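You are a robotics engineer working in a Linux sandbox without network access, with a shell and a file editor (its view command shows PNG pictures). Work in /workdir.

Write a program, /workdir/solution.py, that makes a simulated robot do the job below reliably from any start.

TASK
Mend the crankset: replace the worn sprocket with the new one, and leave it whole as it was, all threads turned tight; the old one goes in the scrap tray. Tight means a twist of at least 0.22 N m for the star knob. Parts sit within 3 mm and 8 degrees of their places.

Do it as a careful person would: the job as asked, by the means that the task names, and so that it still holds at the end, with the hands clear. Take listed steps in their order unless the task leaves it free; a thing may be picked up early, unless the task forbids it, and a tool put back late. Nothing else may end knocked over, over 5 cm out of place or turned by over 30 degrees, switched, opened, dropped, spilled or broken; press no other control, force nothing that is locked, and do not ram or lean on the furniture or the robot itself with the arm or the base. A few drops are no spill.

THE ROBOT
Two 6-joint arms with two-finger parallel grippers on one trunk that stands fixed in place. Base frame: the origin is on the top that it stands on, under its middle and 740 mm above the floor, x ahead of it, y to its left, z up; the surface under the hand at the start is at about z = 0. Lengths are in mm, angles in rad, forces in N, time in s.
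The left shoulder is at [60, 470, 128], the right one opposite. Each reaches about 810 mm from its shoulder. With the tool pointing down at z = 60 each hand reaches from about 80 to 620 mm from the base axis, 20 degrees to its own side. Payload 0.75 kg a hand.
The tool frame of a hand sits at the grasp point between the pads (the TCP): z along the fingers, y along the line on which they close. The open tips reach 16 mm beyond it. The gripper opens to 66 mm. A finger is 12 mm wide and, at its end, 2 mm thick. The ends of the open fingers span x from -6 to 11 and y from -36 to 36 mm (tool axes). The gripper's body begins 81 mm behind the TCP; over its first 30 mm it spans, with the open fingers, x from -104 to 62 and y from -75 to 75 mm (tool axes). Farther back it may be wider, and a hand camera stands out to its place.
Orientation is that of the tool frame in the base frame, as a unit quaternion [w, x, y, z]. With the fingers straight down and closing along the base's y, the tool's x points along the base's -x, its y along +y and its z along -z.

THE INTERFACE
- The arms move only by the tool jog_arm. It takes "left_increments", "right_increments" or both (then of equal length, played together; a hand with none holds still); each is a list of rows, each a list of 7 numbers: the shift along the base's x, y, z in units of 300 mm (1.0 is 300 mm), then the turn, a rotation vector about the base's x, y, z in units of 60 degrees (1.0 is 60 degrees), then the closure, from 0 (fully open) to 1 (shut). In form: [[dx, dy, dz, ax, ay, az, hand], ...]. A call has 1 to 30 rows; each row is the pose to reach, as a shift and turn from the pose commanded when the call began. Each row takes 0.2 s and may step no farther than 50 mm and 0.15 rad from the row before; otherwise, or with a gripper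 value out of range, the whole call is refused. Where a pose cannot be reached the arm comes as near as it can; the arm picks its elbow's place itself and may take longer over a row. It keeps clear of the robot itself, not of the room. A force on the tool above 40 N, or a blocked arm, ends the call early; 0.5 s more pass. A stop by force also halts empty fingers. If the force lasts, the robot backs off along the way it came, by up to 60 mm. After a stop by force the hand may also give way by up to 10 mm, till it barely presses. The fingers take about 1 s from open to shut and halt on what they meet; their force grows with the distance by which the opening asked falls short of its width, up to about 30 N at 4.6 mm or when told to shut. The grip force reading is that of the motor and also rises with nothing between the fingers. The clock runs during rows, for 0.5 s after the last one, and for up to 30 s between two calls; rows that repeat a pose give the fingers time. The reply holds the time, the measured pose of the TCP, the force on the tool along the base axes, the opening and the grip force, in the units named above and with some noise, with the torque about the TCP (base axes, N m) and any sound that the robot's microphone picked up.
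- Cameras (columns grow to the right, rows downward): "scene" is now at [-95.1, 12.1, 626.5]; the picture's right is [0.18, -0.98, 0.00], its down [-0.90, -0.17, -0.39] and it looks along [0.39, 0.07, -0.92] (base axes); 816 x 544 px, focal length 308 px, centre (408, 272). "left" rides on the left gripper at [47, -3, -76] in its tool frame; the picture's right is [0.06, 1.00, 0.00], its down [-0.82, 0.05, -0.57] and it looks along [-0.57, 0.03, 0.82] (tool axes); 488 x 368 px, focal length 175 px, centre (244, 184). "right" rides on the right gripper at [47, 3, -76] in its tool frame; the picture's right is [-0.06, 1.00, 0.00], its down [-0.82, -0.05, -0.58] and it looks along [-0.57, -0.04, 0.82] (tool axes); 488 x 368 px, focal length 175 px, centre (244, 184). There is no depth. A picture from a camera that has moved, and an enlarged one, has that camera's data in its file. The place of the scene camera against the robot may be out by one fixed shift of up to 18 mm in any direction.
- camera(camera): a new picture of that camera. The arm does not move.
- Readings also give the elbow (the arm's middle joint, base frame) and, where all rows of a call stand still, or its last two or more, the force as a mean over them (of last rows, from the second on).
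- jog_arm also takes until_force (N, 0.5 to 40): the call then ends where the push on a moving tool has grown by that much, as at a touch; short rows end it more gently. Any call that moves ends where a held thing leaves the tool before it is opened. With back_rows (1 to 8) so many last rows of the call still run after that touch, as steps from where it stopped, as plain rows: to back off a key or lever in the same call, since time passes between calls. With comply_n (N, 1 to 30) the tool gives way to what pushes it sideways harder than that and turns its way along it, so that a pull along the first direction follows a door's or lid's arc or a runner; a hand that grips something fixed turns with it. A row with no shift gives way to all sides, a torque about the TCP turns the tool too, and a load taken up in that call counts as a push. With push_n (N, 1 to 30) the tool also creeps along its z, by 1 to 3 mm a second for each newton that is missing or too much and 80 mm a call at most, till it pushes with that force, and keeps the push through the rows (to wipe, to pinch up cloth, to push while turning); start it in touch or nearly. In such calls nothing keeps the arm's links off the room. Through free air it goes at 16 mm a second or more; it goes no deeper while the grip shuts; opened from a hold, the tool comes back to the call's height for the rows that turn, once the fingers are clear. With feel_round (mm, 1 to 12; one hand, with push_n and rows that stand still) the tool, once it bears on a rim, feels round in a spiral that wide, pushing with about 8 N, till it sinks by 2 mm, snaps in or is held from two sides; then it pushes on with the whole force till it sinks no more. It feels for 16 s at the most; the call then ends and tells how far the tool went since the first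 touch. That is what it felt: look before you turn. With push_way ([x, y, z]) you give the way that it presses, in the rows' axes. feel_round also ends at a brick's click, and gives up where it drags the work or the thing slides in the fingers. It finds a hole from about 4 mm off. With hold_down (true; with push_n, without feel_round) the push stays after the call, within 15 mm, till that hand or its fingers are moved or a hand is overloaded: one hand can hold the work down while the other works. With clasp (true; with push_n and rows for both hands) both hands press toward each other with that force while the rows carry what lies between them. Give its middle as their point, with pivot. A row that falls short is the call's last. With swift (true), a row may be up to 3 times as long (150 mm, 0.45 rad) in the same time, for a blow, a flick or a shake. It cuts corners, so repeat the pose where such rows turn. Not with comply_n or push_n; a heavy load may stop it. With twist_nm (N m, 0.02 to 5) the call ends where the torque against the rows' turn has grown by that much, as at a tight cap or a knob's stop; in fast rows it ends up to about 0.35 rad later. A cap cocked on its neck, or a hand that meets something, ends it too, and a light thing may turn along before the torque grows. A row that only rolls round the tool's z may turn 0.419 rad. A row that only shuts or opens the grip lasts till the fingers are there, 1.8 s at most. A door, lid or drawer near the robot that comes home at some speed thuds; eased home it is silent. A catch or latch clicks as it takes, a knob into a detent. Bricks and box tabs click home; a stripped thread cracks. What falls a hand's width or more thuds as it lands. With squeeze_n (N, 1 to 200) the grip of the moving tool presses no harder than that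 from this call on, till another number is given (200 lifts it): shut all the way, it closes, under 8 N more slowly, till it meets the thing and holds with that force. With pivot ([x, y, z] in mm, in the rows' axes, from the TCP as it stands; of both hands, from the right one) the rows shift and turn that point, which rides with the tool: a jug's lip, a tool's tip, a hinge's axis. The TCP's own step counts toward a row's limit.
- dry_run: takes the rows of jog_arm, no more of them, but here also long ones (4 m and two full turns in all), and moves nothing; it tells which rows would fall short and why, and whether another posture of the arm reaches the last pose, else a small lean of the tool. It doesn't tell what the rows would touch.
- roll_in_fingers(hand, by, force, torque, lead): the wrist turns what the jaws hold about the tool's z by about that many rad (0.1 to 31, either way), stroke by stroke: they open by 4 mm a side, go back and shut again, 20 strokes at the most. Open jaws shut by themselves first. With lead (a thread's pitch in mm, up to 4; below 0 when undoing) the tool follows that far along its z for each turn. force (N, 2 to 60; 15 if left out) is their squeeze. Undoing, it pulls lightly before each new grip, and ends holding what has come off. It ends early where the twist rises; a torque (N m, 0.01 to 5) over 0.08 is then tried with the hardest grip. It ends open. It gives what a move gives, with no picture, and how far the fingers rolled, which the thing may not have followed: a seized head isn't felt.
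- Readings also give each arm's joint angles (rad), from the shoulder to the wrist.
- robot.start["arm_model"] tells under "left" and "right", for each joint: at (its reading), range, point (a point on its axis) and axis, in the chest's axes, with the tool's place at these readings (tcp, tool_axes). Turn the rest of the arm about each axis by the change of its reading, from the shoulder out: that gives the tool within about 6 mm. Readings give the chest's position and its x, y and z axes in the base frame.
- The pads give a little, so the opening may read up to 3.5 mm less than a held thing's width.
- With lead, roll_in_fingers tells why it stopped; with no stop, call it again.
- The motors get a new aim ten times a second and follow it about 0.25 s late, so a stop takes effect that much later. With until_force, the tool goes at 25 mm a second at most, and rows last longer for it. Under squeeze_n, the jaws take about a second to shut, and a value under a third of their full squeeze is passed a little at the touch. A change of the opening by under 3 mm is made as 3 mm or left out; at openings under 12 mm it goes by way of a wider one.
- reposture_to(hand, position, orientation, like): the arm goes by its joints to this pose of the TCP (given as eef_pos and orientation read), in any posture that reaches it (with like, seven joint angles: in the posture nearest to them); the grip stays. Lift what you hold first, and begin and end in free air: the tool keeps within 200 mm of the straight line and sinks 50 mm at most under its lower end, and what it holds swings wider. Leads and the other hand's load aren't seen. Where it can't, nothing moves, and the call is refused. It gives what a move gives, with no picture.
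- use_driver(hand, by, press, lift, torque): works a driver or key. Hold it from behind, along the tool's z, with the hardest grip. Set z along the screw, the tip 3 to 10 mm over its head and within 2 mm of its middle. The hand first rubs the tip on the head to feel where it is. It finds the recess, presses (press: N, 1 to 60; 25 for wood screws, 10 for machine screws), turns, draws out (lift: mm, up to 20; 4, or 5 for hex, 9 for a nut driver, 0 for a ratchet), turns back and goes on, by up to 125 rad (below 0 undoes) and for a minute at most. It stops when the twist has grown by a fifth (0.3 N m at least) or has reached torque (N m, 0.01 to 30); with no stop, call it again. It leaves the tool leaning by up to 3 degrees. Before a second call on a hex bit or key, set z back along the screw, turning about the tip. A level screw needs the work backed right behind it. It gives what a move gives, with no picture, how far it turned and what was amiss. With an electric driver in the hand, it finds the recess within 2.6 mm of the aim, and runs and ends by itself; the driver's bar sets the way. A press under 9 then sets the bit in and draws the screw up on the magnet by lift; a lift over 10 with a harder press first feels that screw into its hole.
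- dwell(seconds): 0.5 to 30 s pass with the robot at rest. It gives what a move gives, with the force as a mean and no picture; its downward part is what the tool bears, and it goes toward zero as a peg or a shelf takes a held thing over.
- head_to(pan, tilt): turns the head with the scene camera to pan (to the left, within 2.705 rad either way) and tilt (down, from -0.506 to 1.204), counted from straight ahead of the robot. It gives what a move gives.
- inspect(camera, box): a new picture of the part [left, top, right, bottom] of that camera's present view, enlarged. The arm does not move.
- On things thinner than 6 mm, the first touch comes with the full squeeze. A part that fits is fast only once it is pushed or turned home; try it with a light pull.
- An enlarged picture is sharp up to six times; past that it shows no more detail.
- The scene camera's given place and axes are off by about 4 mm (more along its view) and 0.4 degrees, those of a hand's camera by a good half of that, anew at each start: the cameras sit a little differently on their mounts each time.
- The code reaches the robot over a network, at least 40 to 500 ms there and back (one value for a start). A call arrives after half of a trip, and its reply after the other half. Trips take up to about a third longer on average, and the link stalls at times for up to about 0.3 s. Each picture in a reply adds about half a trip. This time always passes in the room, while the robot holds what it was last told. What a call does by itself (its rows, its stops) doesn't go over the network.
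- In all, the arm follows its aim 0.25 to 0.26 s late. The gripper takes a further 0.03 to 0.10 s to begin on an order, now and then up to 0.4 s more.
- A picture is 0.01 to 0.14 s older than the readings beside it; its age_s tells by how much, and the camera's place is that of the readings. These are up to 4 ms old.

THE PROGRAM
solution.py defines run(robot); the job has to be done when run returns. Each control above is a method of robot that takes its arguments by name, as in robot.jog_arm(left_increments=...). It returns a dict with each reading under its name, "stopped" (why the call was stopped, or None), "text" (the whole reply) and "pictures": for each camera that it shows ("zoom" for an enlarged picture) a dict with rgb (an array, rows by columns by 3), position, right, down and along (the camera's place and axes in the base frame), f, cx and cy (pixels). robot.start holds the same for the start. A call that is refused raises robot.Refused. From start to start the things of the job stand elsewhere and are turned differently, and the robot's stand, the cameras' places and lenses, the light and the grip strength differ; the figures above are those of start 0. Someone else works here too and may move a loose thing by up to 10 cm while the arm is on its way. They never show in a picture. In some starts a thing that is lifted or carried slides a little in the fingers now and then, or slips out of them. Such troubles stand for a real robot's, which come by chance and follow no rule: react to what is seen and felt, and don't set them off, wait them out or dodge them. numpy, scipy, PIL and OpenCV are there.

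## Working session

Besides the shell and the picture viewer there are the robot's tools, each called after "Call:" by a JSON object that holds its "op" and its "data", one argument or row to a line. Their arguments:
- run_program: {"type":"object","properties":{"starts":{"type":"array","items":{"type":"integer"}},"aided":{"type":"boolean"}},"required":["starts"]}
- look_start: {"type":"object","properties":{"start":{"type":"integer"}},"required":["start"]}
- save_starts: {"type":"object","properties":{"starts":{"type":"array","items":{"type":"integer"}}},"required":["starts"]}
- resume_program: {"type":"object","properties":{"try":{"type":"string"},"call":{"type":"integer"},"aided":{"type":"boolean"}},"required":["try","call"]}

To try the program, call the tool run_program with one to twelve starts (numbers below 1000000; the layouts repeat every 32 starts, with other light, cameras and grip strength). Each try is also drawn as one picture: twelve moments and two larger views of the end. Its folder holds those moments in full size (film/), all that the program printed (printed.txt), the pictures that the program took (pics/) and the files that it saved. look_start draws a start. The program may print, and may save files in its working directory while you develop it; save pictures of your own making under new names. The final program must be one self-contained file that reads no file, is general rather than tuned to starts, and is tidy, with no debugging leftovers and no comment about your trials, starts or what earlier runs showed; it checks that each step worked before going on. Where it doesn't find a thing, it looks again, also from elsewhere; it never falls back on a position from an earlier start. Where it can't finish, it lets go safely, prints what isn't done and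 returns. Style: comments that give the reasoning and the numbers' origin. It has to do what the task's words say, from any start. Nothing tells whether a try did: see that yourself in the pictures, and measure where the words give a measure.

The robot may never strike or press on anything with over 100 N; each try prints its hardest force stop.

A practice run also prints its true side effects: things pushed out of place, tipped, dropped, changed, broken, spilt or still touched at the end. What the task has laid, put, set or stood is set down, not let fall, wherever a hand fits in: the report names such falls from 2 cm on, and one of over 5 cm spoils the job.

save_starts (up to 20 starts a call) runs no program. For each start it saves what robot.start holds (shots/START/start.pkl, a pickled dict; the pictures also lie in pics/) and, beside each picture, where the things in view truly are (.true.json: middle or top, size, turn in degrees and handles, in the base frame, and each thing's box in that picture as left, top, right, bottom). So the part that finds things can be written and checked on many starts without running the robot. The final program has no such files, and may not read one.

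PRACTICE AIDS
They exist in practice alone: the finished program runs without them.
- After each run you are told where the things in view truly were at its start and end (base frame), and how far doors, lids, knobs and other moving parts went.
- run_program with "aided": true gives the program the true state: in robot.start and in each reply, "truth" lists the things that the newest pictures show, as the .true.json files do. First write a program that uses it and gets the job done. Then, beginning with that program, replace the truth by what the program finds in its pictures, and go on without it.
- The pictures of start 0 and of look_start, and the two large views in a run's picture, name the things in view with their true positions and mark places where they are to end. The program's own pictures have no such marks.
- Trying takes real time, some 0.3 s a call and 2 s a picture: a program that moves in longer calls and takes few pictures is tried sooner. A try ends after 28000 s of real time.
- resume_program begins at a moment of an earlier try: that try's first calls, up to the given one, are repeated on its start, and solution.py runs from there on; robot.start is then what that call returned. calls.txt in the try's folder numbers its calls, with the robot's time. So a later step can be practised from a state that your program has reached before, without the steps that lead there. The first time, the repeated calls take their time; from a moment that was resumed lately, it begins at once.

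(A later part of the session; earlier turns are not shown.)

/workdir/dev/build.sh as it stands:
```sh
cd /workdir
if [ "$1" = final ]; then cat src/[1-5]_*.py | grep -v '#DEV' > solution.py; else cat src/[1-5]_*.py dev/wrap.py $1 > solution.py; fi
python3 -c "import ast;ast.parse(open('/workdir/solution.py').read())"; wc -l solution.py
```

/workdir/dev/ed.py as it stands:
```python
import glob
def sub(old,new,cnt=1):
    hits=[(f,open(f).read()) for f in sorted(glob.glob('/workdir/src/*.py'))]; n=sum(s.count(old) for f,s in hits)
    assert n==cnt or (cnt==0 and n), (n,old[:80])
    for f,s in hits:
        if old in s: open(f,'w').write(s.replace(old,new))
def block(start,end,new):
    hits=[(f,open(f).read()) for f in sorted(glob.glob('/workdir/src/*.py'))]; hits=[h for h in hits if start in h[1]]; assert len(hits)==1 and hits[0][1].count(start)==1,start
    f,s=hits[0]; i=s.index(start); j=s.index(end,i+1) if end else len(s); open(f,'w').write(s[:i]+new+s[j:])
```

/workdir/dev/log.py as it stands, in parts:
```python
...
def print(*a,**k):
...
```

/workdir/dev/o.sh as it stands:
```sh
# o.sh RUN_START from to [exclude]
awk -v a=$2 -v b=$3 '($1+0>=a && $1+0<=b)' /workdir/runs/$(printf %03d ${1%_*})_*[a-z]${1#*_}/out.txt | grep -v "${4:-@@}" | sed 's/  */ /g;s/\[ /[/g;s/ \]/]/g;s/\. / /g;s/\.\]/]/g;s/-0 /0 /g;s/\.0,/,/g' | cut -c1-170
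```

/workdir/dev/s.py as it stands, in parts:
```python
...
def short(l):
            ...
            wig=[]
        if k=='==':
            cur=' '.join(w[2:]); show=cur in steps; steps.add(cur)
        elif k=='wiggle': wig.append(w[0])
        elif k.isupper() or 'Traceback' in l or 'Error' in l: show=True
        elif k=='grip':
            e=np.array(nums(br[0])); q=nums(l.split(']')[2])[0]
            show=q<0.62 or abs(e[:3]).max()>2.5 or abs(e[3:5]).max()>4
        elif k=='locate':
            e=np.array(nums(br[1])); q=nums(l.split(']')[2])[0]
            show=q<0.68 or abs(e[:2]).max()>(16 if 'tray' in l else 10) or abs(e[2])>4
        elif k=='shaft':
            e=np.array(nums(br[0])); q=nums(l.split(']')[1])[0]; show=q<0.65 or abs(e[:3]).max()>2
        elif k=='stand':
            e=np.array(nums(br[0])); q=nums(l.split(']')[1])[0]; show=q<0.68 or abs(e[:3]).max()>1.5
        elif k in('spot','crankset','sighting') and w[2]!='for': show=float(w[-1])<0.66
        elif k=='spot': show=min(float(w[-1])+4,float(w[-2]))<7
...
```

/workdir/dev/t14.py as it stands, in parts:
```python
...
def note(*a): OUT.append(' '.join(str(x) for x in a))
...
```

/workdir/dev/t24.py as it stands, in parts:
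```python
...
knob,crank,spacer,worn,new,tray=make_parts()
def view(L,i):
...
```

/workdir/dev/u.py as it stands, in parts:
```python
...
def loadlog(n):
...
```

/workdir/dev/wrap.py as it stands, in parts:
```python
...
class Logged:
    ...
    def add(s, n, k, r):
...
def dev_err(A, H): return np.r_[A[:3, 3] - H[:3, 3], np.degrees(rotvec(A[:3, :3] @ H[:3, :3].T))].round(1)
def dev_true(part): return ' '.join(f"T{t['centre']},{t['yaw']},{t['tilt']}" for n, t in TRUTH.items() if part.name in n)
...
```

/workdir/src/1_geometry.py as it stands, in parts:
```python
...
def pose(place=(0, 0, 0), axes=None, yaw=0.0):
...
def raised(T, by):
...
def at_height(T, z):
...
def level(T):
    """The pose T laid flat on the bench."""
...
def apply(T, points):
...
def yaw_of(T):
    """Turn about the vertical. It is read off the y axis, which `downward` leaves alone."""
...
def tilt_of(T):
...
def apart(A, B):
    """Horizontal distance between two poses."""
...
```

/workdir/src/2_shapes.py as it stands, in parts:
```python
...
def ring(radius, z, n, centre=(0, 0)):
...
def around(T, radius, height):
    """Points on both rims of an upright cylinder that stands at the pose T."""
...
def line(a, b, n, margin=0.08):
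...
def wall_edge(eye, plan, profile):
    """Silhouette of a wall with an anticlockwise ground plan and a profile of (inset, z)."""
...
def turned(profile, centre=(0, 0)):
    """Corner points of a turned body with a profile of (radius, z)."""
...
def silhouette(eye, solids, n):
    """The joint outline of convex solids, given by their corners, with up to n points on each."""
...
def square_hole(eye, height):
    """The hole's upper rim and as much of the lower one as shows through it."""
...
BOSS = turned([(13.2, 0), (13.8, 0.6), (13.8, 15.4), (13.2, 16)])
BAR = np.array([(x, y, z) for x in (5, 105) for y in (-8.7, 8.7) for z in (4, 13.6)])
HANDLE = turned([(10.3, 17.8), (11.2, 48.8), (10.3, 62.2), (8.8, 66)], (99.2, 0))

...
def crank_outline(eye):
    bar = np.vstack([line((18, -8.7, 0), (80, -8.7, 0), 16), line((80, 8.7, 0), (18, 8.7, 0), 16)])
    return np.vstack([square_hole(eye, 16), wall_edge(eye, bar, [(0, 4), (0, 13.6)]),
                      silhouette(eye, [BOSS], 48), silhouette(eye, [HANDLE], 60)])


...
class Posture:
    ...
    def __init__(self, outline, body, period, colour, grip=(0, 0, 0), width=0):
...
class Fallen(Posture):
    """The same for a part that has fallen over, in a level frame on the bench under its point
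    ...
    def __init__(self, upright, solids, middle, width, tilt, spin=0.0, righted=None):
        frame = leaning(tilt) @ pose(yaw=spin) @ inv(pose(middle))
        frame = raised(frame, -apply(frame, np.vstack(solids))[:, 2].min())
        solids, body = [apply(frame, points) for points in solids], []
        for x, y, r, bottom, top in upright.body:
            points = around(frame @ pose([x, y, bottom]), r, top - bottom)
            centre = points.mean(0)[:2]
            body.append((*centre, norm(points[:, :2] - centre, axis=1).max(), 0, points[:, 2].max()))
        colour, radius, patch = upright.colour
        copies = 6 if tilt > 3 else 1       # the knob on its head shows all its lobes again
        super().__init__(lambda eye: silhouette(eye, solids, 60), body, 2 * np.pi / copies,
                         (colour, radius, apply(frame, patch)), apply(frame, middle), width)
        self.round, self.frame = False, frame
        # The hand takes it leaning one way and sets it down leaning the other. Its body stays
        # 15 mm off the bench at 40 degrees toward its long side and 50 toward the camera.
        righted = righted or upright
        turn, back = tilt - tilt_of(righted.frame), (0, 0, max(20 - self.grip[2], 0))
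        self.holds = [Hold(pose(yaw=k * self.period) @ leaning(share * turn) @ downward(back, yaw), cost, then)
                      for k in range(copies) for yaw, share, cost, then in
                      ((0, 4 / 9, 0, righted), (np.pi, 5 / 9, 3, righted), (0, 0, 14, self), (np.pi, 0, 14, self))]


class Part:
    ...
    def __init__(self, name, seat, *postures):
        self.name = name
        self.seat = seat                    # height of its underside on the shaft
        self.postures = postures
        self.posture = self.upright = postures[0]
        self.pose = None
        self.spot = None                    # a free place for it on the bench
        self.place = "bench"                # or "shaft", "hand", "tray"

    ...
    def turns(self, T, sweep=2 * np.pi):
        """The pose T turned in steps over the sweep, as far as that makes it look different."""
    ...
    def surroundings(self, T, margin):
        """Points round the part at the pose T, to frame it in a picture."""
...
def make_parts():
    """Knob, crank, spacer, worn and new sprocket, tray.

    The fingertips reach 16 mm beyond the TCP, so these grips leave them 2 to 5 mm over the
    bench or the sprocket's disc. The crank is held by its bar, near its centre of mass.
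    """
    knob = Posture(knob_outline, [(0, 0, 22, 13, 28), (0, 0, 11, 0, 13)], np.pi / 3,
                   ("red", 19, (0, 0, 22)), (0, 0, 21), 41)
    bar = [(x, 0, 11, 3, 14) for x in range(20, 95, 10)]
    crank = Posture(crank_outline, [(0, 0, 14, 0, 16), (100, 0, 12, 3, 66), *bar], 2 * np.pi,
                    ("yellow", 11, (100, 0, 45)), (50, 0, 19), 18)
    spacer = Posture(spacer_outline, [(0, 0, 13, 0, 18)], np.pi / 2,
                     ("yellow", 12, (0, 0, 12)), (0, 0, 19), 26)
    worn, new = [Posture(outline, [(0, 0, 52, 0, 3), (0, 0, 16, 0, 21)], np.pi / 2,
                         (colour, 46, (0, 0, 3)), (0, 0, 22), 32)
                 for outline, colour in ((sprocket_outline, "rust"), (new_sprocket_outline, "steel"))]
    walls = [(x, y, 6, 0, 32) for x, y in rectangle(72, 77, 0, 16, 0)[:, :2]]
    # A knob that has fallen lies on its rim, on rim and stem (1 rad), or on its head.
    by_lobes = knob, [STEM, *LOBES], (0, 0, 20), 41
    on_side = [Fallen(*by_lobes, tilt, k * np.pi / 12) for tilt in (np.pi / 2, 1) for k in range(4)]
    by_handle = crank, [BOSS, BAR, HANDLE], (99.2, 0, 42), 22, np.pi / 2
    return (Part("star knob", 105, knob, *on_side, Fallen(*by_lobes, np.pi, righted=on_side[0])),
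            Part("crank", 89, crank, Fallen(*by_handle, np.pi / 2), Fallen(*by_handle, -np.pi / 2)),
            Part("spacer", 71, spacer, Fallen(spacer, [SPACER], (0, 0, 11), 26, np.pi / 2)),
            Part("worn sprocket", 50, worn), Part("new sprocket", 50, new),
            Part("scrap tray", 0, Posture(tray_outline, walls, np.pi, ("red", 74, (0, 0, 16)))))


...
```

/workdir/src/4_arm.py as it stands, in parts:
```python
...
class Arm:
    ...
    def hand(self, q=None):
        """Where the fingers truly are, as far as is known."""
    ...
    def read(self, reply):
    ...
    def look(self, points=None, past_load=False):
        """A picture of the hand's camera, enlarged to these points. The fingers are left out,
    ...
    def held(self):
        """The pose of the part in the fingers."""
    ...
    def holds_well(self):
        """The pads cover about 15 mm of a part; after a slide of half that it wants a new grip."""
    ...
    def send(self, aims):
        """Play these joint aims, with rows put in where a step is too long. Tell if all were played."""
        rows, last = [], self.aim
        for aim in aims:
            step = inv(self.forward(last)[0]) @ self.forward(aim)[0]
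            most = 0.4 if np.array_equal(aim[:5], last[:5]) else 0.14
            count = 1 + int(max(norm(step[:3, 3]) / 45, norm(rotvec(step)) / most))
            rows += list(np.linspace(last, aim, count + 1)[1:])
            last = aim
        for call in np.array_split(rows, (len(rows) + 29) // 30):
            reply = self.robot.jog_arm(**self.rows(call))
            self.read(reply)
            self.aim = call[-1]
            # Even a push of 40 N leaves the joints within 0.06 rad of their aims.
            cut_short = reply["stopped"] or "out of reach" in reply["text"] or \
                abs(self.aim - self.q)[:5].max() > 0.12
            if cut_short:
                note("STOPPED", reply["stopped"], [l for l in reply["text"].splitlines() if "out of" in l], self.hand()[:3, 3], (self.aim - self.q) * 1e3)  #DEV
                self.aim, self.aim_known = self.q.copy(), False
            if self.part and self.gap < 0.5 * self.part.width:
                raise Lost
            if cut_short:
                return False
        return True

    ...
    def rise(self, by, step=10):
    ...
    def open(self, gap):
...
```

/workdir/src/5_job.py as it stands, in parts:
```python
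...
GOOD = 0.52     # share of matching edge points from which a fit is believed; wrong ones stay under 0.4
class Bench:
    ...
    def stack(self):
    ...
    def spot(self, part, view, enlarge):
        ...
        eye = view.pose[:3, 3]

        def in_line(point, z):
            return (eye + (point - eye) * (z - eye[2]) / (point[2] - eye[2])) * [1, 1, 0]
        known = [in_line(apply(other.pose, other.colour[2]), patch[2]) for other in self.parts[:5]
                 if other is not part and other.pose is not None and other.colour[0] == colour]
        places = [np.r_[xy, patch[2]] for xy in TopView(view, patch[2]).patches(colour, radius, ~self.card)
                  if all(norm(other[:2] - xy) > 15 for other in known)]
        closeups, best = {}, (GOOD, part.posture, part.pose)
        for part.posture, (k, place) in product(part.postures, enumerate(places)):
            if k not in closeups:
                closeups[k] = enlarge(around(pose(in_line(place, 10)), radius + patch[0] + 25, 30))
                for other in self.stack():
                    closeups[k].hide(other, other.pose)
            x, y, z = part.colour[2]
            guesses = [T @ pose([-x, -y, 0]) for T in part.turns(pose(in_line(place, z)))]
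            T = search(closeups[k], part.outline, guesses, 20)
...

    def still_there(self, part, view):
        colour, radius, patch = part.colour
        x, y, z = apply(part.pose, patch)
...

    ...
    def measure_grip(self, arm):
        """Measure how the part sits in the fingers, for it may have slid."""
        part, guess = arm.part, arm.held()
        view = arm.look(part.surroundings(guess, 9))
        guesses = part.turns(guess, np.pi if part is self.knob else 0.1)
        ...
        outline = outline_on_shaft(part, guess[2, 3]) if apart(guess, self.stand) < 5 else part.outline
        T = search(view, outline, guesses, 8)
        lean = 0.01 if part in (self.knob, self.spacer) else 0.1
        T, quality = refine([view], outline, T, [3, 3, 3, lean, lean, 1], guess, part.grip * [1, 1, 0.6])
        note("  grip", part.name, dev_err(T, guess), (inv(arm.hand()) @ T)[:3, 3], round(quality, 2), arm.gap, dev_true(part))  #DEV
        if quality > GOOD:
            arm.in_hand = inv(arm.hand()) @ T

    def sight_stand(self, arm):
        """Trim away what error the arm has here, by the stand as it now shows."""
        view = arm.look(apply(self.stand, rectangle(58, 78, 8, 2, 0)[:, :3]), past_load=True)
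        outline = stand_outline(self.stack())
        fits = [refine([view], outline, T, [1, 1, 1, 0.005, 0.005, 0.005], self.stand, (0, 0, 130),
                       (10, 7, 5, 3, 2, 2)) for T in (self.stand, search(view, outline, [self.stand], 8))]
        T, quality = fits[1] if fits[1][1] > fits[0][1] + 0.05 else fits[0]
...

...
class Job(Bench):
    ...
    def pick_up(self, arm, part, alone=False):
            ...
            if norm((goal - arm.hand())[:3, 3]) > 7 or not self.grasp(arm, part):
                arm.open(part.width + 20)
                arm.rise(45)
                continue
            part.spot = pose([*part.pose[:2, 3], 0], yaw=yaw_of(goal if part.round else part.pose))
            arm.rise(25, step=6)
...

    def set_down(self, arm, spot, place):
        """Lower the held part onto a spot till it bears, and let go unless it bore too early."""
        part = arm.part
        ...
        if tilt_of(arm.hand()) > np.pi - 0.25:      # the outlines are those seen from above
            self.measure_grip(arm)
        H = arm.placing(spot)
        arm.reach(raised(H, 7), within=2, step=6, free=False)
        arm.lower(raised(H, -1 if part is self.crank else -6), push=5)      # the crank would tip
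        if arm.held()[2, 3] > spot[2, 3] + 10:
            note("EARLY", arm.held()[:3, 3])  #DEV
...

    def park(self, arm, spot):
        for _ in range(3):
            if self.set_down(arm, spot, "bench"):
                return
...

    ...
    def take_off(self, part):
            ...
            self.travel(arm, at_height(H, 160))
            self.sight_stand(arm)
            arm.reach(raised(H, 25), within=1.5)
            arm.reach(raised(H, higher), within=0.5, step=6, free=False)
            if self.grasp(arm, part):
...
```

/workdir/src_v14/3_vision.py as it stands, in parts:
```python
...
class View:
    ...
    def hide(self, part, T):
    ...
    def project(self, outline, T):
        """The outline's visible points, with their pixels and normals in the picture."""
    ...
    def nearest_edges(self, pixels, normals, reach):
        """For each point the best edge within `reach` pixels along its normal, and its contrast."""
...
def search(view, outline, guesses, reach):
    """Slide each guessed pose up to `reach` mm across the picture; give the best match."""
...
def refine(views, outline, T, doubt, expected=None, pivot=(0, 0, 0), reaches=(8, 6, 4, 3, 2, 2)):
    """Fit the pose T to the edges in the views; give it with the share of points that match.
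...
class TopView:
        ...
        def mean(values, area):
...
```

```bash
cd /workdir/dev && python3 - <<'EOF'
s=open('s.py').read()
s=s.replace("elif k in('spot','crankset','sighting') and w[2]!='for': show=float(w[-1])<0.66","elif k in('crankset','sighting'): show=float(w[-1])<0.66\n        elif k=='spot' and w[2]!='for':\n            if int(w[0])>12 and (best is None or float(w[-1])>best[0]): best=(float(w[-1]),l)")
s=s.replace("        if k=='==':","        if k!='spot' and best: print('  ',short(best[1])); best=None\n        if k=='==':").replace("wig=[]\n    for l","wig=[]; best=None\n    for l")
s=s.replace("elif k.isupper() or","elif k=='TIGHT': show=not 17.5<float(w[2])<18.8\n        elif 'left the tool' in l: pass\n        elif k.isupper() or")
s=s.replace("show=q<0.65 or abs(e[:3]).max()>2","show=q<0.65 or abs(e[:3]).max()>(4.5 if 'crank' in l else 2)").replace("show=q<0.68 or abs(e[:2]).max()>(16 if 'tray' in l else 10) or abs(e[2])>4","show=q<0.6 or abs(e[:2]).max()>(16 if 'tray' in l else 10) or abs(e[2])>(9 if 'tray' in l else 5)").replace("show=q<0.62 or abs(e[:3]).max()>2.5 or abs(e[3:5]).max()>4","show=q<0.6 or abs(e[:3]).max()>4.5 or abs(e[3:5]).max()>7")
open('s.py','w').write(s)
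EOF
python3 s.py 17 32 33 35 36 | head -70; python3 s.py 17 34 | head -42
```

```text
## 017_start32
   354 INJECT crank [221.8 -197.8 133.8]
   356 LOST crank [170.9 -196.1 151.7]
   366 shaft crank [-0.2 0 -9.4 -1.8 3.7 -0.4] 0.46 T[216, -262, 13.0],176,88
   372 spot crank 90 [164.7 -265.3 -0.7] -95.0 0.59
   372 == fit crank
   374 grasp ODD 0 14 room 13.0
   390 grip crank [-2.2 0.9 -2 -2.7 10.5 -0.7] [1.1 1.4 21.5] 0.52 22.4 T[71, -284, 38.0],119,88
   400 grasp ODD 50 3 room 40.0
   408 reach 5 [0.2 -0.1 -7 -1.3 1.6 -0.2] [-3 1 -1]
   494 INJECT knob [150 -141.4 118.6]
   498 grip knob [0.8 0.8 -5.1 0 0.5 1.8] [-0.5 -0.3 26] 0.98 39.6 T[150, -140, 126.0],-27,0
## 017_start33
   136 INJECT knob [209.7 177.4 5.2]
   279 INJECT spacer [228.2 294.7 94.3]
   280 SOUND heard: thud
   281 LOST spacer [227.4 294.8 115]
   292 spot spacer 90 [238.1 300.5 -1.9] -144.0 0.95
   292 == fit spacer
   293 grasp ODD 50 3 room 22.0
   412 INJECT knob [50.7 237.1 137.9]
   415 grip knob [-0.9 -5.2 -1.9 0 -0 1.3] [5 -1.4 21.7] 0.25 39.2 T[50, 240, 126.0],-165,0
   416 STOPPED stopped in row 3 (left hand): the force on the tool passed its limit at 58 N (the readings are from after the stop); the co
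   418 grip knob [-4.6 -5.5 -0.3 0.2 0.4 17] [6.8 1.4 20.1] 0.24 39.0 T[50, 240, 126.0],-164,0
   419 STOPPED stopped in row 5 (left hand): the force on the tool passed its limit at 46 N (the readings are from after the stop); the co
   421 LOST knob [47.6 237.5 156.9]
   431 shaft knob [0.3 -0.6 7.3 0.1 -0.5 -13.1] 0.97 T[50, 240, 126.0],-163,0
   431 == fit knob
   440 STOPPED stopped in row 8 (left hand): the force on the tool passed its limit at 46 N (the readings are from after the stop); the co
   442 LOST knob [36.2 230.8 135.4]
   452 shaft knob [0 -0.8 7.5 0.1 -0.5 -12] 0.98 T[50, 240, 126.0],-162,0
   452 == fit knob
## 017_start35
   266 wiggles 3 fit new sprocket
   367 INJECT knob [47.4 239 121.3]
   368 SOUND heard: thud
   369 LOST knob [46.9 238.8 143]
   379 shaft knob [-3.3 -0.5 -3.1 0.2 -0.2 5.8] 0.21 T[73, 325, 14.0],-142,0
   382 spot knob 0 [70.4 323.9 0.5] 8.0 0.93
   382 == fit knob
   402 grasp 0 1.047197551196596 room -28.0
   598 grip worn [0.2 0.2 -5.8 -0 -0.7 4.4] [-0.9 0.1 29] 0.76 31.2 T[71, -160, 30.0],95,1
## 017_start36
   133 INJECT knob [219.3 277.1 16.7]
   141 reach 5 [1.6 0.2 7.5 -0.4 -0.5 -0] [-3 4 28]
   142 EARLY [220.7 276.1 14.5]
   150 grip knob [-5.5 0.1 -6.3 0 0.1 4.4] [6.1 0.4 27.1] 0.25 39.5 T[-37, 245, 25.0],136,1
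   157 reach 5 [-0.9 -1 6 -0.5 0.1 -0.2] [3 4 22]
   158 EARLY [-43 238.8 13]
   167 grip knob [-4.7 -0.1 -5 0.1 0 -9.1] [4.7 -0.2 25.8] 0.2 39.5 T[-37, 246, 24.0],135,1
   174 reach 5 [-1.3 -1.9 5.8 -0.6 0.4 -0.1] [2 4 16]
   175 EARLY [-43.4 237.8 12.7]
   183 grip knob [-2.6 -1.6 -7.5 0.1 0.1 -4.4] [3.3 0 28.5] 0.27 39.5 T[221, 282, 24.0],166,1
   190 reach 5 [1.4 -0.4 6.8 -0.5 -0.4 0.2] [-0 4 29]
   191 EARLY [220.5 275.4 13.8]
   199 grip knob [-3 -0.1 -7.5 0.1 0.1 -4.5] [3.2 -0 28.4] 0.28 39.5 T[-38, 244, 26.0],135,1
   206 reach 5 [-0.7 -0.5 5.3 -0.2 0.1 -0.1] [2 2 26]
   207 EARLY [-42.8 239.4 12.3]
   216 grip knob [-2.7 -0.2 -7 0 0 -4.6] [3.2 -0 28] 0.27 39.5 T[-37, 244, 26.0],135,0
   223 reach 5 [-0.3 -0.9 4.9 -0.4 0.2 0.3] [2 1 26]
   224 EARLY [-42.4 238.9 11.8]
## 017_start34
   3 crankset [45.7 248.4 5] 0.2 0.63
   162 INJECT crank [-84.4 166 22.9]
   164 LOST crank [-41.3 140.9 41.2]
   177 spot crank 90 [24 141.8 -2.9] 54.0 0.69
   177 == remove crank
   197 INJECT spacer [234.8 294.9 25.5]
   199 LOST spacer [233.9 295.1 44.1]
   208 spot spacer 0 [234.6 274.8 -3.5] -0.0 0.85
   208 == remove spacer
   225 reach 4 [0 -0.3 -4.3 -0.2 0.2 -0.5] [-1 1 -3]
   244 LOST new [159.2 76.7 51.2]
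   254 spot new 0 [162.2 79.5 -5] 36.0 0.93
   254 == fit new
   365 grasp ODD 0 14 room 2.0
   380 INJECT crank [234.1 346.2 66.8]
   382 LOST crank [234.6 346.6 88.8]
   393 spot crank 90 [260.8 356.5 -1.8] 12.0 0.67
   393 == fit crank
   394 grasp ODD 40 0 room 97.0
   421 reach 5 [4.4 0.4 -1.1 0.4 0.7 -0.5] [-0 -5 -2]
   447 LOST crank [158.7 81 143.1]
   457 spot crank 0 [75.5 106.4 -2.1] -45.0 0.76
   459 == fit crank
   522 INJECT knob [221.1 178.1 122.9]
   523 SOUND heard: thud
   524 LOST knob [221.1 178.2 144.4]
   533 spot knob 0 [213 105.7 -10.3] 8.0 0.96
   533 == fit knob
   537 locate knob [213.1 104.8 -9.2] [0.1 -0.9 -9.2 -0.2 -0.4 0] 1.0 T[208, 107, 14.0],-142,180
   548 reach 5 [-0.6 1.9 6.4 -0.3 -0.1 1] [-7 15 17]
   569 AGAIN knob
   592 AGAIN knob
   614 AGAIN knob
   635 AGAIN knob
   647 locate knob [212.5 107.6 -11] [0.7 -0.9 -11 -0.2 -0.2 0] 1.0 T[208, 111, 14.0],-141,180
   647 == fit knob
   660 reach 5 [-0.1 0.4 6.2 -0.3 -0.1 0.4] [0 5 22]
   680 AGAIN knob
   702 AGAIN knob
   722 AGAIN knob
   738 AGAIN knob
```

```bash
cd /workdir/dev && python3 s.py 17 37 | head -36; bash o.sh 17_33 431 470 "travel\|aim\|reach\|lower"; python3 show.py 17_34 533 537 393
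```

```text
## 017_start37
   129 INJECT knob [263.8 178.7 46.7]
   131 LOST knob [264.5 178.4 66]
   140 spot knob 0 [265.8 105.9 -9] 9.0 0.94
   140 == remove knob
   153 INJECT crank [39.4 198.1 137.5]
   155 LOST crank [86.4 182.9 160.2]
   165 shaft crank [0.1 -0.1 -10.1 -0.9 -0.4 -2.9] 0.43 T[63, 110, 13.0],-2,88
   171 spot crank 90 [114.4 96.9 -0] -92.0 0.64
   171 == remove crank
   187 INJECT spacer [-23.8 223 16.4]
   195 reach 5 [0.1 -1 4.3 -0.5 -0.1 -0.2] [2 1 15]
   196 EARLY [-23.7 220.8 10.4]
   205 grip spacer [-0.4 -0.3 -9.6 0.2 -0 2.9] [0.9 0.2 27.4] 0.92 24.6 T[-33, 187, 23.0],94,0
   290 INJECT spacer [101.8 239.9 138.1]
   292 LOST spacer [101.8 239.9 157.6]
   302 == fit spacer
   303 grasp ODD 40 0 room 26.0
   321 INJECT crank [57.3 249.4 137.5]
   323 LOST crank [129.3 175.3 172.5]
   332 shaft crank [0.3 0.6 -10.5 2.7 -2 -2.3] 0.45 T[-33, 89, 13.0],25,88
   337 spot crank 90 [10 116.6 -0.6] 114.0 0.76
   337 == fit crank
   339 grasp ODD 0 14 room 1.0
   354 travel [264 330 43] 180.0 z 154.0 2 -1 -1
   369 grasp ODD 0 14 room 98.0
   394 grasp ODD 40 0 room 81.0
   450 grip crank [-1 -0.1 2.7 -2.6 7.7 -0.4] [51.1 0 14] 0.74 17.3 T[150, 241, 120.0],0,4
   458 locate knob [267.4 106.7 -12.2] [1.6 0.9 -12.2 0.3 0.3 0.1] 0.99 T[265, 108, 14.0],-81,180
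   468 reach 5 [-0.7 -0.3 7.2 -0.1 -0.3 -0.1] [-3 1 22]
   481 reach 5 [-0.1 -0.4 7.5 -0.2 -0.4 -0.4] [-3 4 21]
   486 locate knob [248.8 118.2 -12.4] [-18.3 11.3 -0.1 -0.2 0.2 -26] 0.03 T[203, 120, 14.0],-81,180
   490 spot knob 0 [204.5 117.9 -9.7] 9.0 0.96
   494 locate knob [205.3 118.8 -11.6] [0.8 0.9 -11.6 -0.1 -0.1 0.1] 0.99 T[203, 120, 14.0],-81,180
   502 reach 5 [1.5 -0.1 6.6 -0.5 -0.4 0] [1 2 25]
   513 INJECT knob [101.4 239.4 116.7]
431 shaft star knob [0.3 -0.6 7.3 0.1 -0.5 -13.1] 0.97 T[50, 240, 126.0],-163,0
431 == fit star knob
440 STOPPED stopped in row 8 (left hand): the force on the tool passed its limit at 46 N (the readings are from after the stop); the commanded pose is now the measured on
440 undo -1 33.4 [-15.1 -7.9 -0.4 0.4 3.1] [0 1 2] 0.08
441 pull 2.7 [0 0 -6]
442 shut star knob 33.4 [0 0 -6]
442 LOST star knob [36.2 230.8 135.4]
452 shaft star knob [0 -0.8 7.5 0.1 -0.5 -12] 0.98 T[50, 240, 126.0],-162,0
452 == fit star knob
461 undo -1 39.5 [-0.6 -0.8 0.4 -0.4 0.1] [-1 -2 8] -0.08
462 pull 3.7 [0 0 -6]
463 shut star knob 39.5 [0 0 -6]
466 grip star knob [0.9 1.1 -0.2 0.3 0.2 -12.9] [-1.4 0.1 21.4] 0.95 39.5 T[51, 243, 150.0],-43,0
468 stand [-0.3 -0.1 0 -0.1 -0.1 0] 0.98
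469 grip star knob [0 0 0 0.2 0.2 0.2] [-1.4 0.2 21.4] 0.98 39.5 T[50, 241, 136.0],-43,0
```

View /workdir/dev/m.png

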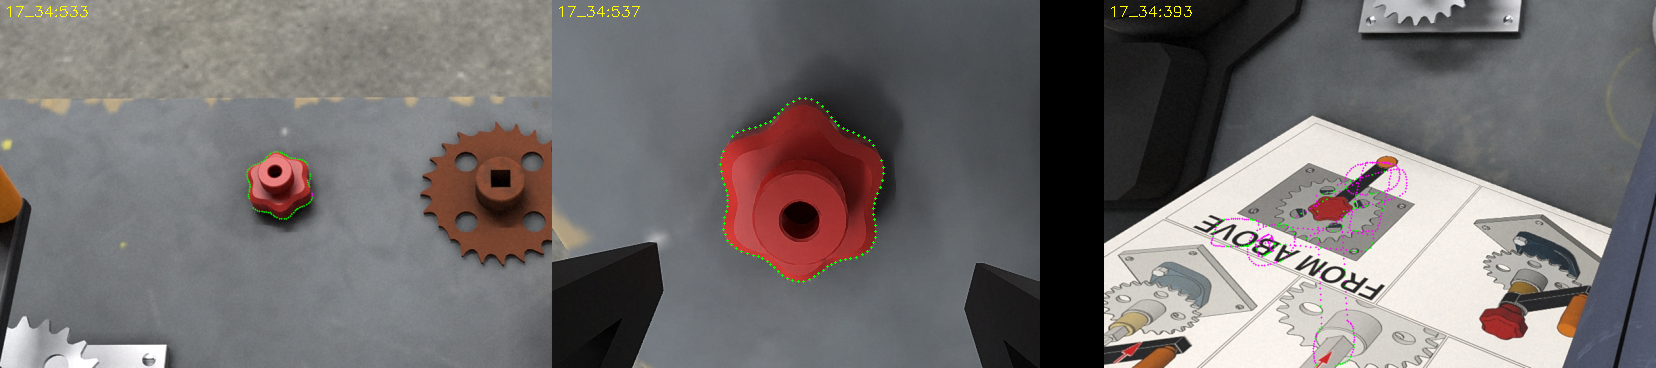

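```bash
cd /workdir/dev && bash o.sh 17_33 420 440 "travel\|STOPPED"; python3 - <<'EOF'
from u import *
L=loadlog('17_33')
for i in range(436,442):
    e=L[i][2]; print(i,e['time_s'],len(L[i][1]['left_increments']),e['left_eef_pos'],e['left_joint angles'],e['left_wrist_force'],e['left_wrist_torque'],e['left_finger_gap'])
print(L[440][2]['stopped'])
EOF
```

```text
420 lower 2.5 [-3.7 0.9 32.7 -1.1 0.7 -0.4] [-5 16 5]
421 LOST star knob [47.6 237.5 156.9]
428 aim [5.2 9.7 0] [[-5.3 -13.2 8.4 0.4 -10.3 -7.3]
431 shaft star knob [0.3 -0.6 7.3 0.1 -0.5 -13.1] 0.97 T[50, 240, 126.0],-163,0
431 == fit star knob
435 reach 2 [-0.2 -0.6 -1 0 0.1 0.1] [0 -2 4]
438 reach 2 [0.5 0.1 -1 0.1 0.2 -0] [-1 -3 5]
440 undo -1 33.4 [-15.1 -7.9 -0.4 0.4 3.1] [0 1 2] 0.08
436 888.8 7 [46.7, 241.2, 132.7] [1.602, -0.379, 0.0, 2.278, 0.033, 1.241, 0.534] [-0.8, -0.4, 4.1] [0.24, -0.04, 0.01] 54.1
437 890.3 3 [46.8, 241.0, 131.5] [1.602, -0.374, 0.0, 2.278, 0.033, 1.237, 0.534] [0.2, -1.3, 4.6] [0.18, -0.02, 0.03] 54.1
438 891.9 3 [46.8, 241.0, 131.5] [1.602, -0.374, 0.0, 2.278, 0.033, 1.237, 0.534] [-1.1, -2.7, 4.7] [0.16, 0.03, 0.0] 54.1
439 893.4 2 [45.5, 240.7, 131.2] [1.606, -0.374, 0.0, 2.278, 0.035, 1.237, 0.538] [-0.2, -2.2, 4.4] [0.13, 0.27, 0.01] 39.4
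440 895.7 8 [31.4, 233.1, 132.4] [1.634, -0.367, 0.0, 2.269, 0.072, 1.208, 2.059] [-0.1, 0.7, 2.2] [-0.15, -0.23, 0.08] 33.4
441 897.4 4 [31.3, 234.0, 135.1] [1.635, -0.375, 0.0, 2.267, 0.072, 1.215, 2.056] [0.4, 0.1, -6.5] [-0.23, 0.02, 0.04] 33.4
stopped in row 8 (left hand): the force on the tool passed its limit at 46 N (the readings are from after the stop); the commanded pose is now the measured one
```

```bash
cd /workdir/dev && grep -h "locate.*,\(88\|90\|89\|87\)$" ../runs/017_start3[2347]/out.txt | sed 's/  */ /g' | cut -c1-140; python3 show.py 17_32 377 402 17_34 397 17_33 296
```

```text
376 locate crank [ 164.6 -266.6 -1.7] [-0. -1.3 -1.7 -0. -0.4 1.3] 0.74 T[216.0, -262.0, 13.0],176.0,88
398 locate crank [ 38.5 -244.2 -1.2] [-0.1 0.2 -1.2 -0.8 -0.5 -0.5] 0.66 T[70.0, -284.0, 13.0],119.0,88
402 locate crank [ 39.2 -244.3 0.2] [ 0.8 -0.1 1.4 0. -0.4 0.1] 0.73 T[70.0, -284.0, 13.0],119.0,88
296 locate spacer [237.1 300.3 1. ] [-1. -0.2 1. 0.2 -0.3 0.1] 0.93 T[236.0, 302.0, 13.0],126.0,90
367 locate crank [ 21.7 141.4 -1.9] [-2.3 -0.4 -1.9 0.2 0.4 0.7] 0.78 T[-28.0, 166.0, 13.0],-36.0,88
397 locate crank [264.5 359.6 -0.1] [ 3.6 3.1 -0.1 0.6 0.1 2.8] 0.67 T[238.0, 406.0, 13.0],-76.0,88
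306 locate crank [114.1 97.7 -2.1] [-0.2 0.8 -2.1 -0.7 0.6 0.1] 0.78 T[63.0, 110.0, 13.0],-2.0,88
342 locate crank [ 9.5 116.7 -2.2] [-0.6 0.1 -2.2 0.1 0.1 0.4] 0.62 T[-33.0, 89.0, 13.0],25.0,88
367 locate crank [262.9 331.3 -0.4] [-0.3 1.4 -0.4 0.2 0.1 -2.2] 0.64 T[255.0, 381.0, 13.0],-93.0,88
372 locate crank [262.1 329.9 1.2] [-0.8 -1.5 1.5 0.1 -0.5 -1.9] 0.67 T[255.0, 381.0, 13.0],-93.0,88
393 locate crank [253.9 319.8 1.3] [-1.1 0.4 1.3 0.1 -0.2 -0.5] 0.63 T[244.0, 371.0, 13.0],-89.0,88
396 locate crank [255.4 321.4 -0.1] [ 1.5 1.6 -1.4 0.2 0.3 2.2] 0.65 T[244.0, 371.0, 13.0],-89.0,88Traceback (most recent call last):
  File "/workdir/dev/show.py", line 12, in <module>
    else: ims.append(drawn(L,int(a))); lab.append(r+':'+a)
                     ~~~~~^^^^^^^^^^
  File "/workdir/dev/show.py", line 4, in drawn
    p=pic(L[k]); im=np.clip(p['rgb'][:,:,::-1]*1.3,0,255).astype('uint8').copy()
  File "/workdir/dev/u.py", line 15, in pic
    p=dict(list(e[2]['pictures'].values())[0]); p['rgb']=cv2.imdecode(p['rgb'],1); return p
           ~~~~~~~~~~~~~~~~~~~~~~~~~~~~~~~^^^
IndexError: list index out of range
```

```bash
cd /workdir/dev && python3 show.py 17_32 376 398 402
```

```text
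(no output)
```

View /workdir/dev/m.png

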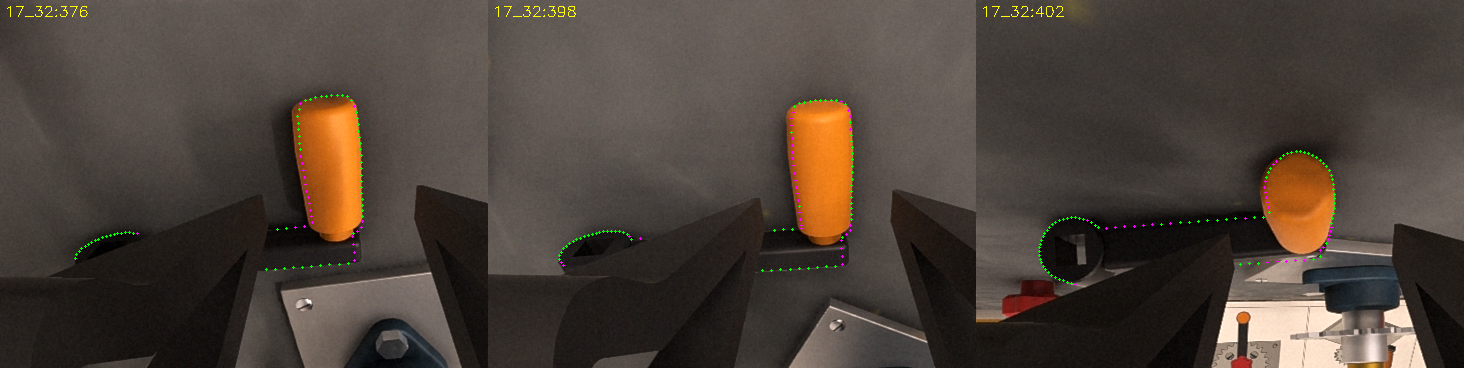

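```bash
cd /workdir/dev && cat > t28.py <<'EOF'
from t24 import *
C=[]
for d in sorted(glob.glob('/workdir/runs/017_*'))+sorted(glob.glob('/workdir/runs/016_*')):
    L=pickle.load(open(d+'/log.pkl','rb')); seen=set()
    for l in open(d+'/out.txt'):
        w=l.split()
        if len(w)>2 and w[1] in('locate','grip') and w[2]=='crank':
            T,_,g=L[int(w[0])][3]['fits'][0]; v=view(L,int(w[0]))
            if l.strip().endswith(',88'):
                if w[1]=='locate':
                    s=int(np.argmax([refine([v],p.outline,T,[1,1,1,.01,.01,.01])[1] for p in crank.postures[1:]])); C.append(['side',v,T,0,s+1])
            elif g.mean()>.6 and w[1] not in seen and (w[1]=='locate' or T[2,3]>115): seen.add(w[1]); C.append([w[1],v,T,0 if w[1]=='locate' else T[2,3],0])
def model(p):
    r1,z1,r2,z2,r3,z3,r4,Lh,bw,b0,b1,be,br,bw2=p
    H=turned([(r1,z1),(r2,z2),(r3,z3),(r4,66)],(Lh,0)); B=turned([(br-.6,0),(br,.6),(br,15.4),(br-.6,16)])
    A=np.array([(x,y*w,z) for x,w in ((5,bw),(be,bw2)) for y in (-1,1) for z in (b0,b1)])
    w0,w1=np.interp([18,80],[5,be],[bw,bw2])
    def up(eye):
        bar=np.vstack([line((18,-w0,0),(80,-w1,0),16),line((80,w1,0),(18,w0,0),16)])
        return np.vstack([square_hole(eye,16),wall_edge(eye,bar,[(0,b0),(0,b1)]),silhouette(eye,[B],48),silhouette(eye,[H],60)])
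    return [up]+[Fallen(crank.upright,[B,A,H],(99.2,0,42),22,1.54,s*np.pi/2).outline for s in (1,-1)]
p=np.array([10.3,17.8,11.6,48.8,10.6,62.2,8.8,99.2,8.7,4,13.6,106,13.8,8.7])
def score(p,keep=False):
    os=model(p); S={}
    for c in C:
        k,v,T,z,n=c; o=os[n]
        T,q=refine([v],o,T,[20,20,2,.02,.02,.1],at_height(level(T),z) if k!='grip' else T,reaches=(6,4,3,2) if keep else (2,))
        if keep: c[2]=T
        _,px,n=v.project(o,T); f,cc=v.nearest_edges(px,n,4); m=np.where(cc>0,((f-px)*n).sum(1),4); S.setdefault(k,[]).append((np.mean(np.log(1+(m/.7)**2)),q,T[2,3]-z))
    S={k:np.mean(x,0) for k,x in S.items()}
    return sum(x[0]+.03*x[2]**2*(k!='grip') for k,x in S.items()),{k:x[1:] for k,x in S.items()}
print(len(C))
for step in (.6,.4,.3,.2,.2,.1):
    best=score(p,True)[0]; best=score(p)[0]
    for j in range(len(p)):
        for d in (step,-step):
            for _ in range(4):
                t=p.copy(); t[j]+=d*(4 if j==3 else 1); s=score(t)[0]
                if s<best: best,p=s,t
                else: break
print(p,score(p))
EOF
time python3 t28.py
```

```text
29
[ 10.7  18.6  11.9  49.2  11.   63.9   9.6  99.2   8.5   4.4  13.  108.5  13.8   8.7] (np.float64(1.592518847992866), {'locate': array([ 0.78, -0.21]), 'side': array([ 0.89, -0.7 ]), 'grip': array([0.87, 0.07])})
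real	0m27.338s
user	0m27.281s
sys	0m0.172s
```

```bash
cd /workdir/dev && cat > e34.py <<'EOF'
from ed import *
sub("for x in (5, 105) for y in (-8.7, 8.7) for z in (4, 13.6)","for x in (5, 108.5) for y in (-8.6, 8.6) for z in (4.4, 13)")
sub("[(10.3, 17.8), (11.2, 48.8), (10.3, 62.2), (8.8, 66)]","[(10.7, 18.6), (11.9, 49.2), (11, 63.9), (9.6, 66)]")
sub("line((18, -8.7, 0), (80, -8.7, 0), 16), line((80, 8.7, 0), (18, 8.7, 0), 16)","line((18, -8.6, 0), (80, -8.6, 0), 16), line((80, 8.6, 0), (18, 8.6, 0), 16)")
sub("[(0, 4), (0, 13.6)]","[(0, 4.4), (0, 13)]")
sub("(99.2, 0, 42), 22, np.pi / 2","(99.2, 0, 42), 23, 1.54")
sub('''        copies = 6 if tilt > 3 else 1       # the knob on its head shows all its lobes again
        super().__init__(lambda eye: silhouette(eye, solids, 60), body, 2 * np.pi / copies,
                         (colour, radius, apply(frame, patch)), apply(frame, middle), width)
''','''        # The knob on its head shows the same six lobes as upright; its bore tells the two apart.
        copies, bore = (6, [ring(4.3, 28, 50)]) if tilt > 3 else (1, [])
        super().__init__(lambda eye: np.vstack([silhouette(eye, solids, 60), *bore]), body,
                         2 * np.pi / copies, (colour, radius, apply(frame, patch)), apply(frame, middle), width)
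''')
sub('''        self.postures = postures
        self.posture = self.upright = postures[0]
''','''        self.postures = postures            # in the order in which they are tried on a picture
        self.posture = self.upright = next(p for p in postures if not isinstance(p, Fallen))
''')
sub("105, knob, *on_side, Fallen(*by_lobes, np.pi, righted=on_side[0]))","105, Fallen(*by_lobes, np.pi, righted=on_side[0]), knob, *on_side)")
block('''        closeups, best = {}''','''    def still_there''','''        closeups, best = {}, (0, part.posture, part.pose)
        for part.posture, (k, place) in product(part.postures, enumerate(places)):
            if k not in closeups:
                closeups[k] = enlarge(around(pose(in_line(place, 10)), radius + patch[0] + 25, 30))
                for other in self.stack():
                    closeups[k].hide(other, other.pose)
            x, y, z = part.colour[2]
            guesses = [T @ pose([-x, -y, 0]) for T in part.turns(pose(in_line(place, z)))]
            T = search(closeups[k], part.outline, guesses, 20)
            T, quality = refine([closeups[k]], part.outline, T, [20, 20, 5, 0.01, 0.01, 0.1], level(T))
            note("spot", part.name, round(np.degrees(tilt_of(part.frame))), T[:3, 3], np.degrees(yaw_of(T)).round(), round(quality, 2))  #DEV
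            # A wrong posture tends to fit only off the bench's level.
            merit = quality - 0.015 * abs(T[2, 3])
            if quality > GOOD and abs(T[2, 3]) < 15 and merit > best[0]:
                best = merit, part.posture, level(T)
                if quality > 0.78:
                    break
        _, part.posture, part.pose = best

''')
sub('''        """Measure how the part sits in the fingers, for it may have slid."""
        part, guess = arm.part, arm.held()
        view = arm.look(part.surroundings(guess, 9))''','''        """Measure how the part sits in the fingers, for it may have slid; tell if that worked."""
        part, guess = arm.part, arm.held()
        view = arm.look(np.vstack([part.surroundings(raised(guess, z), 9) for z in (0, -10)]))''')
block('''        T = search(view, outline, guesses, 8)
        lean = 0.01''','''    def sight_stand''','''        lean = 0.01 if part in (self.knob, self.spacer) else 0.1
        for slid in (0, 8, 16):
            T = search(view, outline, [raised(T, -slid) for T in guesses], 8)
            T, quality = refine([view], outline, T, [3, 3, 3, lean, lean, 1], raised(guess, -slid),
                                part.grip * [1, 1, 0.6])
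            note("  grip", part.name, dev_err(T, guess), (inv(arm.hand()) @ T)[:3, 3], round(quality, 2), arm.gap, dev_true(part))  #DEV
            if quality > GOOD:
                arm.in_hand = inv(arm.hand()) @ T
                return True
        return False

''')
sub('''        self.measure_grip(arm)
        if not arm.holds_well():
            return False''','''        if not (self.measure_grip(arm) and arm.holds_well()):
            return False''')
sub('''            self.sight_stand(arm)
        self.measure_grip(arm)
        return True''','''            self.sight_stand(arm)
        return self.measure_grip(arm)''')
sub('''    def set_down(self, arm, spot, place):
        """Lower the held part onto a spot till it bears, and let go unless it bore too early."""''','''    def set_down(self, arm, spot, place, early=10):
        """Lower the held part onto a spot till it bears, and let go unless it bore too `early`."""''')
sub("spot[2, 3] + 10:","spot[2, 3] + early:")
sub('''        for _ in range(3):
            if self.set_down(arm, spot, "bench"):''','''        for early in (10, 10, 22):          # if it bears early everywhere, it hangs low in the fingers
            if self.set_down(arm, spot, "bench", early):''')
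sub('''            if self.part and self.gap < 0.5 * self.part.width:''','''            if self.part and (self.gap < self.part.width - 7 or "left the tool" in reply["text"]):''')
sub('''        arm.open(part.width + 20)
        arm.rise(45)
        if not arm.aim_known:''','''        arm.open(part.width + 20)
        arm.rise(45)
        part.posture = part.upright
        if not arm.aim_known:''')
EOF
python3 e34.py; bash build.sh; cat > t29.py <<'EOF'
from t24 import *
for r,idx in (('17_34',(533,537)),('17_37',(140,458,490)),('17_35',(382,))):
    L=loadlog(r)
    for i in idx:
        v=view(L,i); o=[]
        for knob.posture in knob.postures[:2]:
            T=search(v,knob.outline,knob.turns(level(L[i][3]['fits'][0][0])),20)
            T,q=refine([v],knob.outline,T,[20,20,5,.01,.01,.1],level(T)); o.append(f'{q:.2f} {T[:3,3].round()}')
            if knob.posture is knob.postures[0]:
                _,px,n=v.project(lambda e:ring(4.3,28,50),T); f,c=v.nearest_edges(px,n,4); o.append(np.median(((f-px)*n).sum(1)).round(2))
        print(r,i,*o)
EOF
python3 t29.py
```

```text
1822 solution.py
17_34 533 0.97 [214. 106.  -1.] -0.3 0.96 [213. 106. -10.]
17_34 537 0.96 [213. 105.   1.] 0.02 1.00 [213. 105.  -9.]
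17_37 140 0.99 [268. 106.  -1.] -0.57 0.94 [266. 106.  -9.]
17_37 458 0.98 [268. 107.  -2.] 0.05 0.99 [267. 107. -12.]
17_37 490 0.94 [206. 118.  -1.] -0.59 0.96 [205. 118. -10.]
17_35 382 0.54 [ 71. 325.   9.] -4.0 0.81 [ 70. 324.   0.]
```

```bash
cd /workdir/dev && bash build.sh dev/x_slip.py
```

```text
1846 solution.py
```

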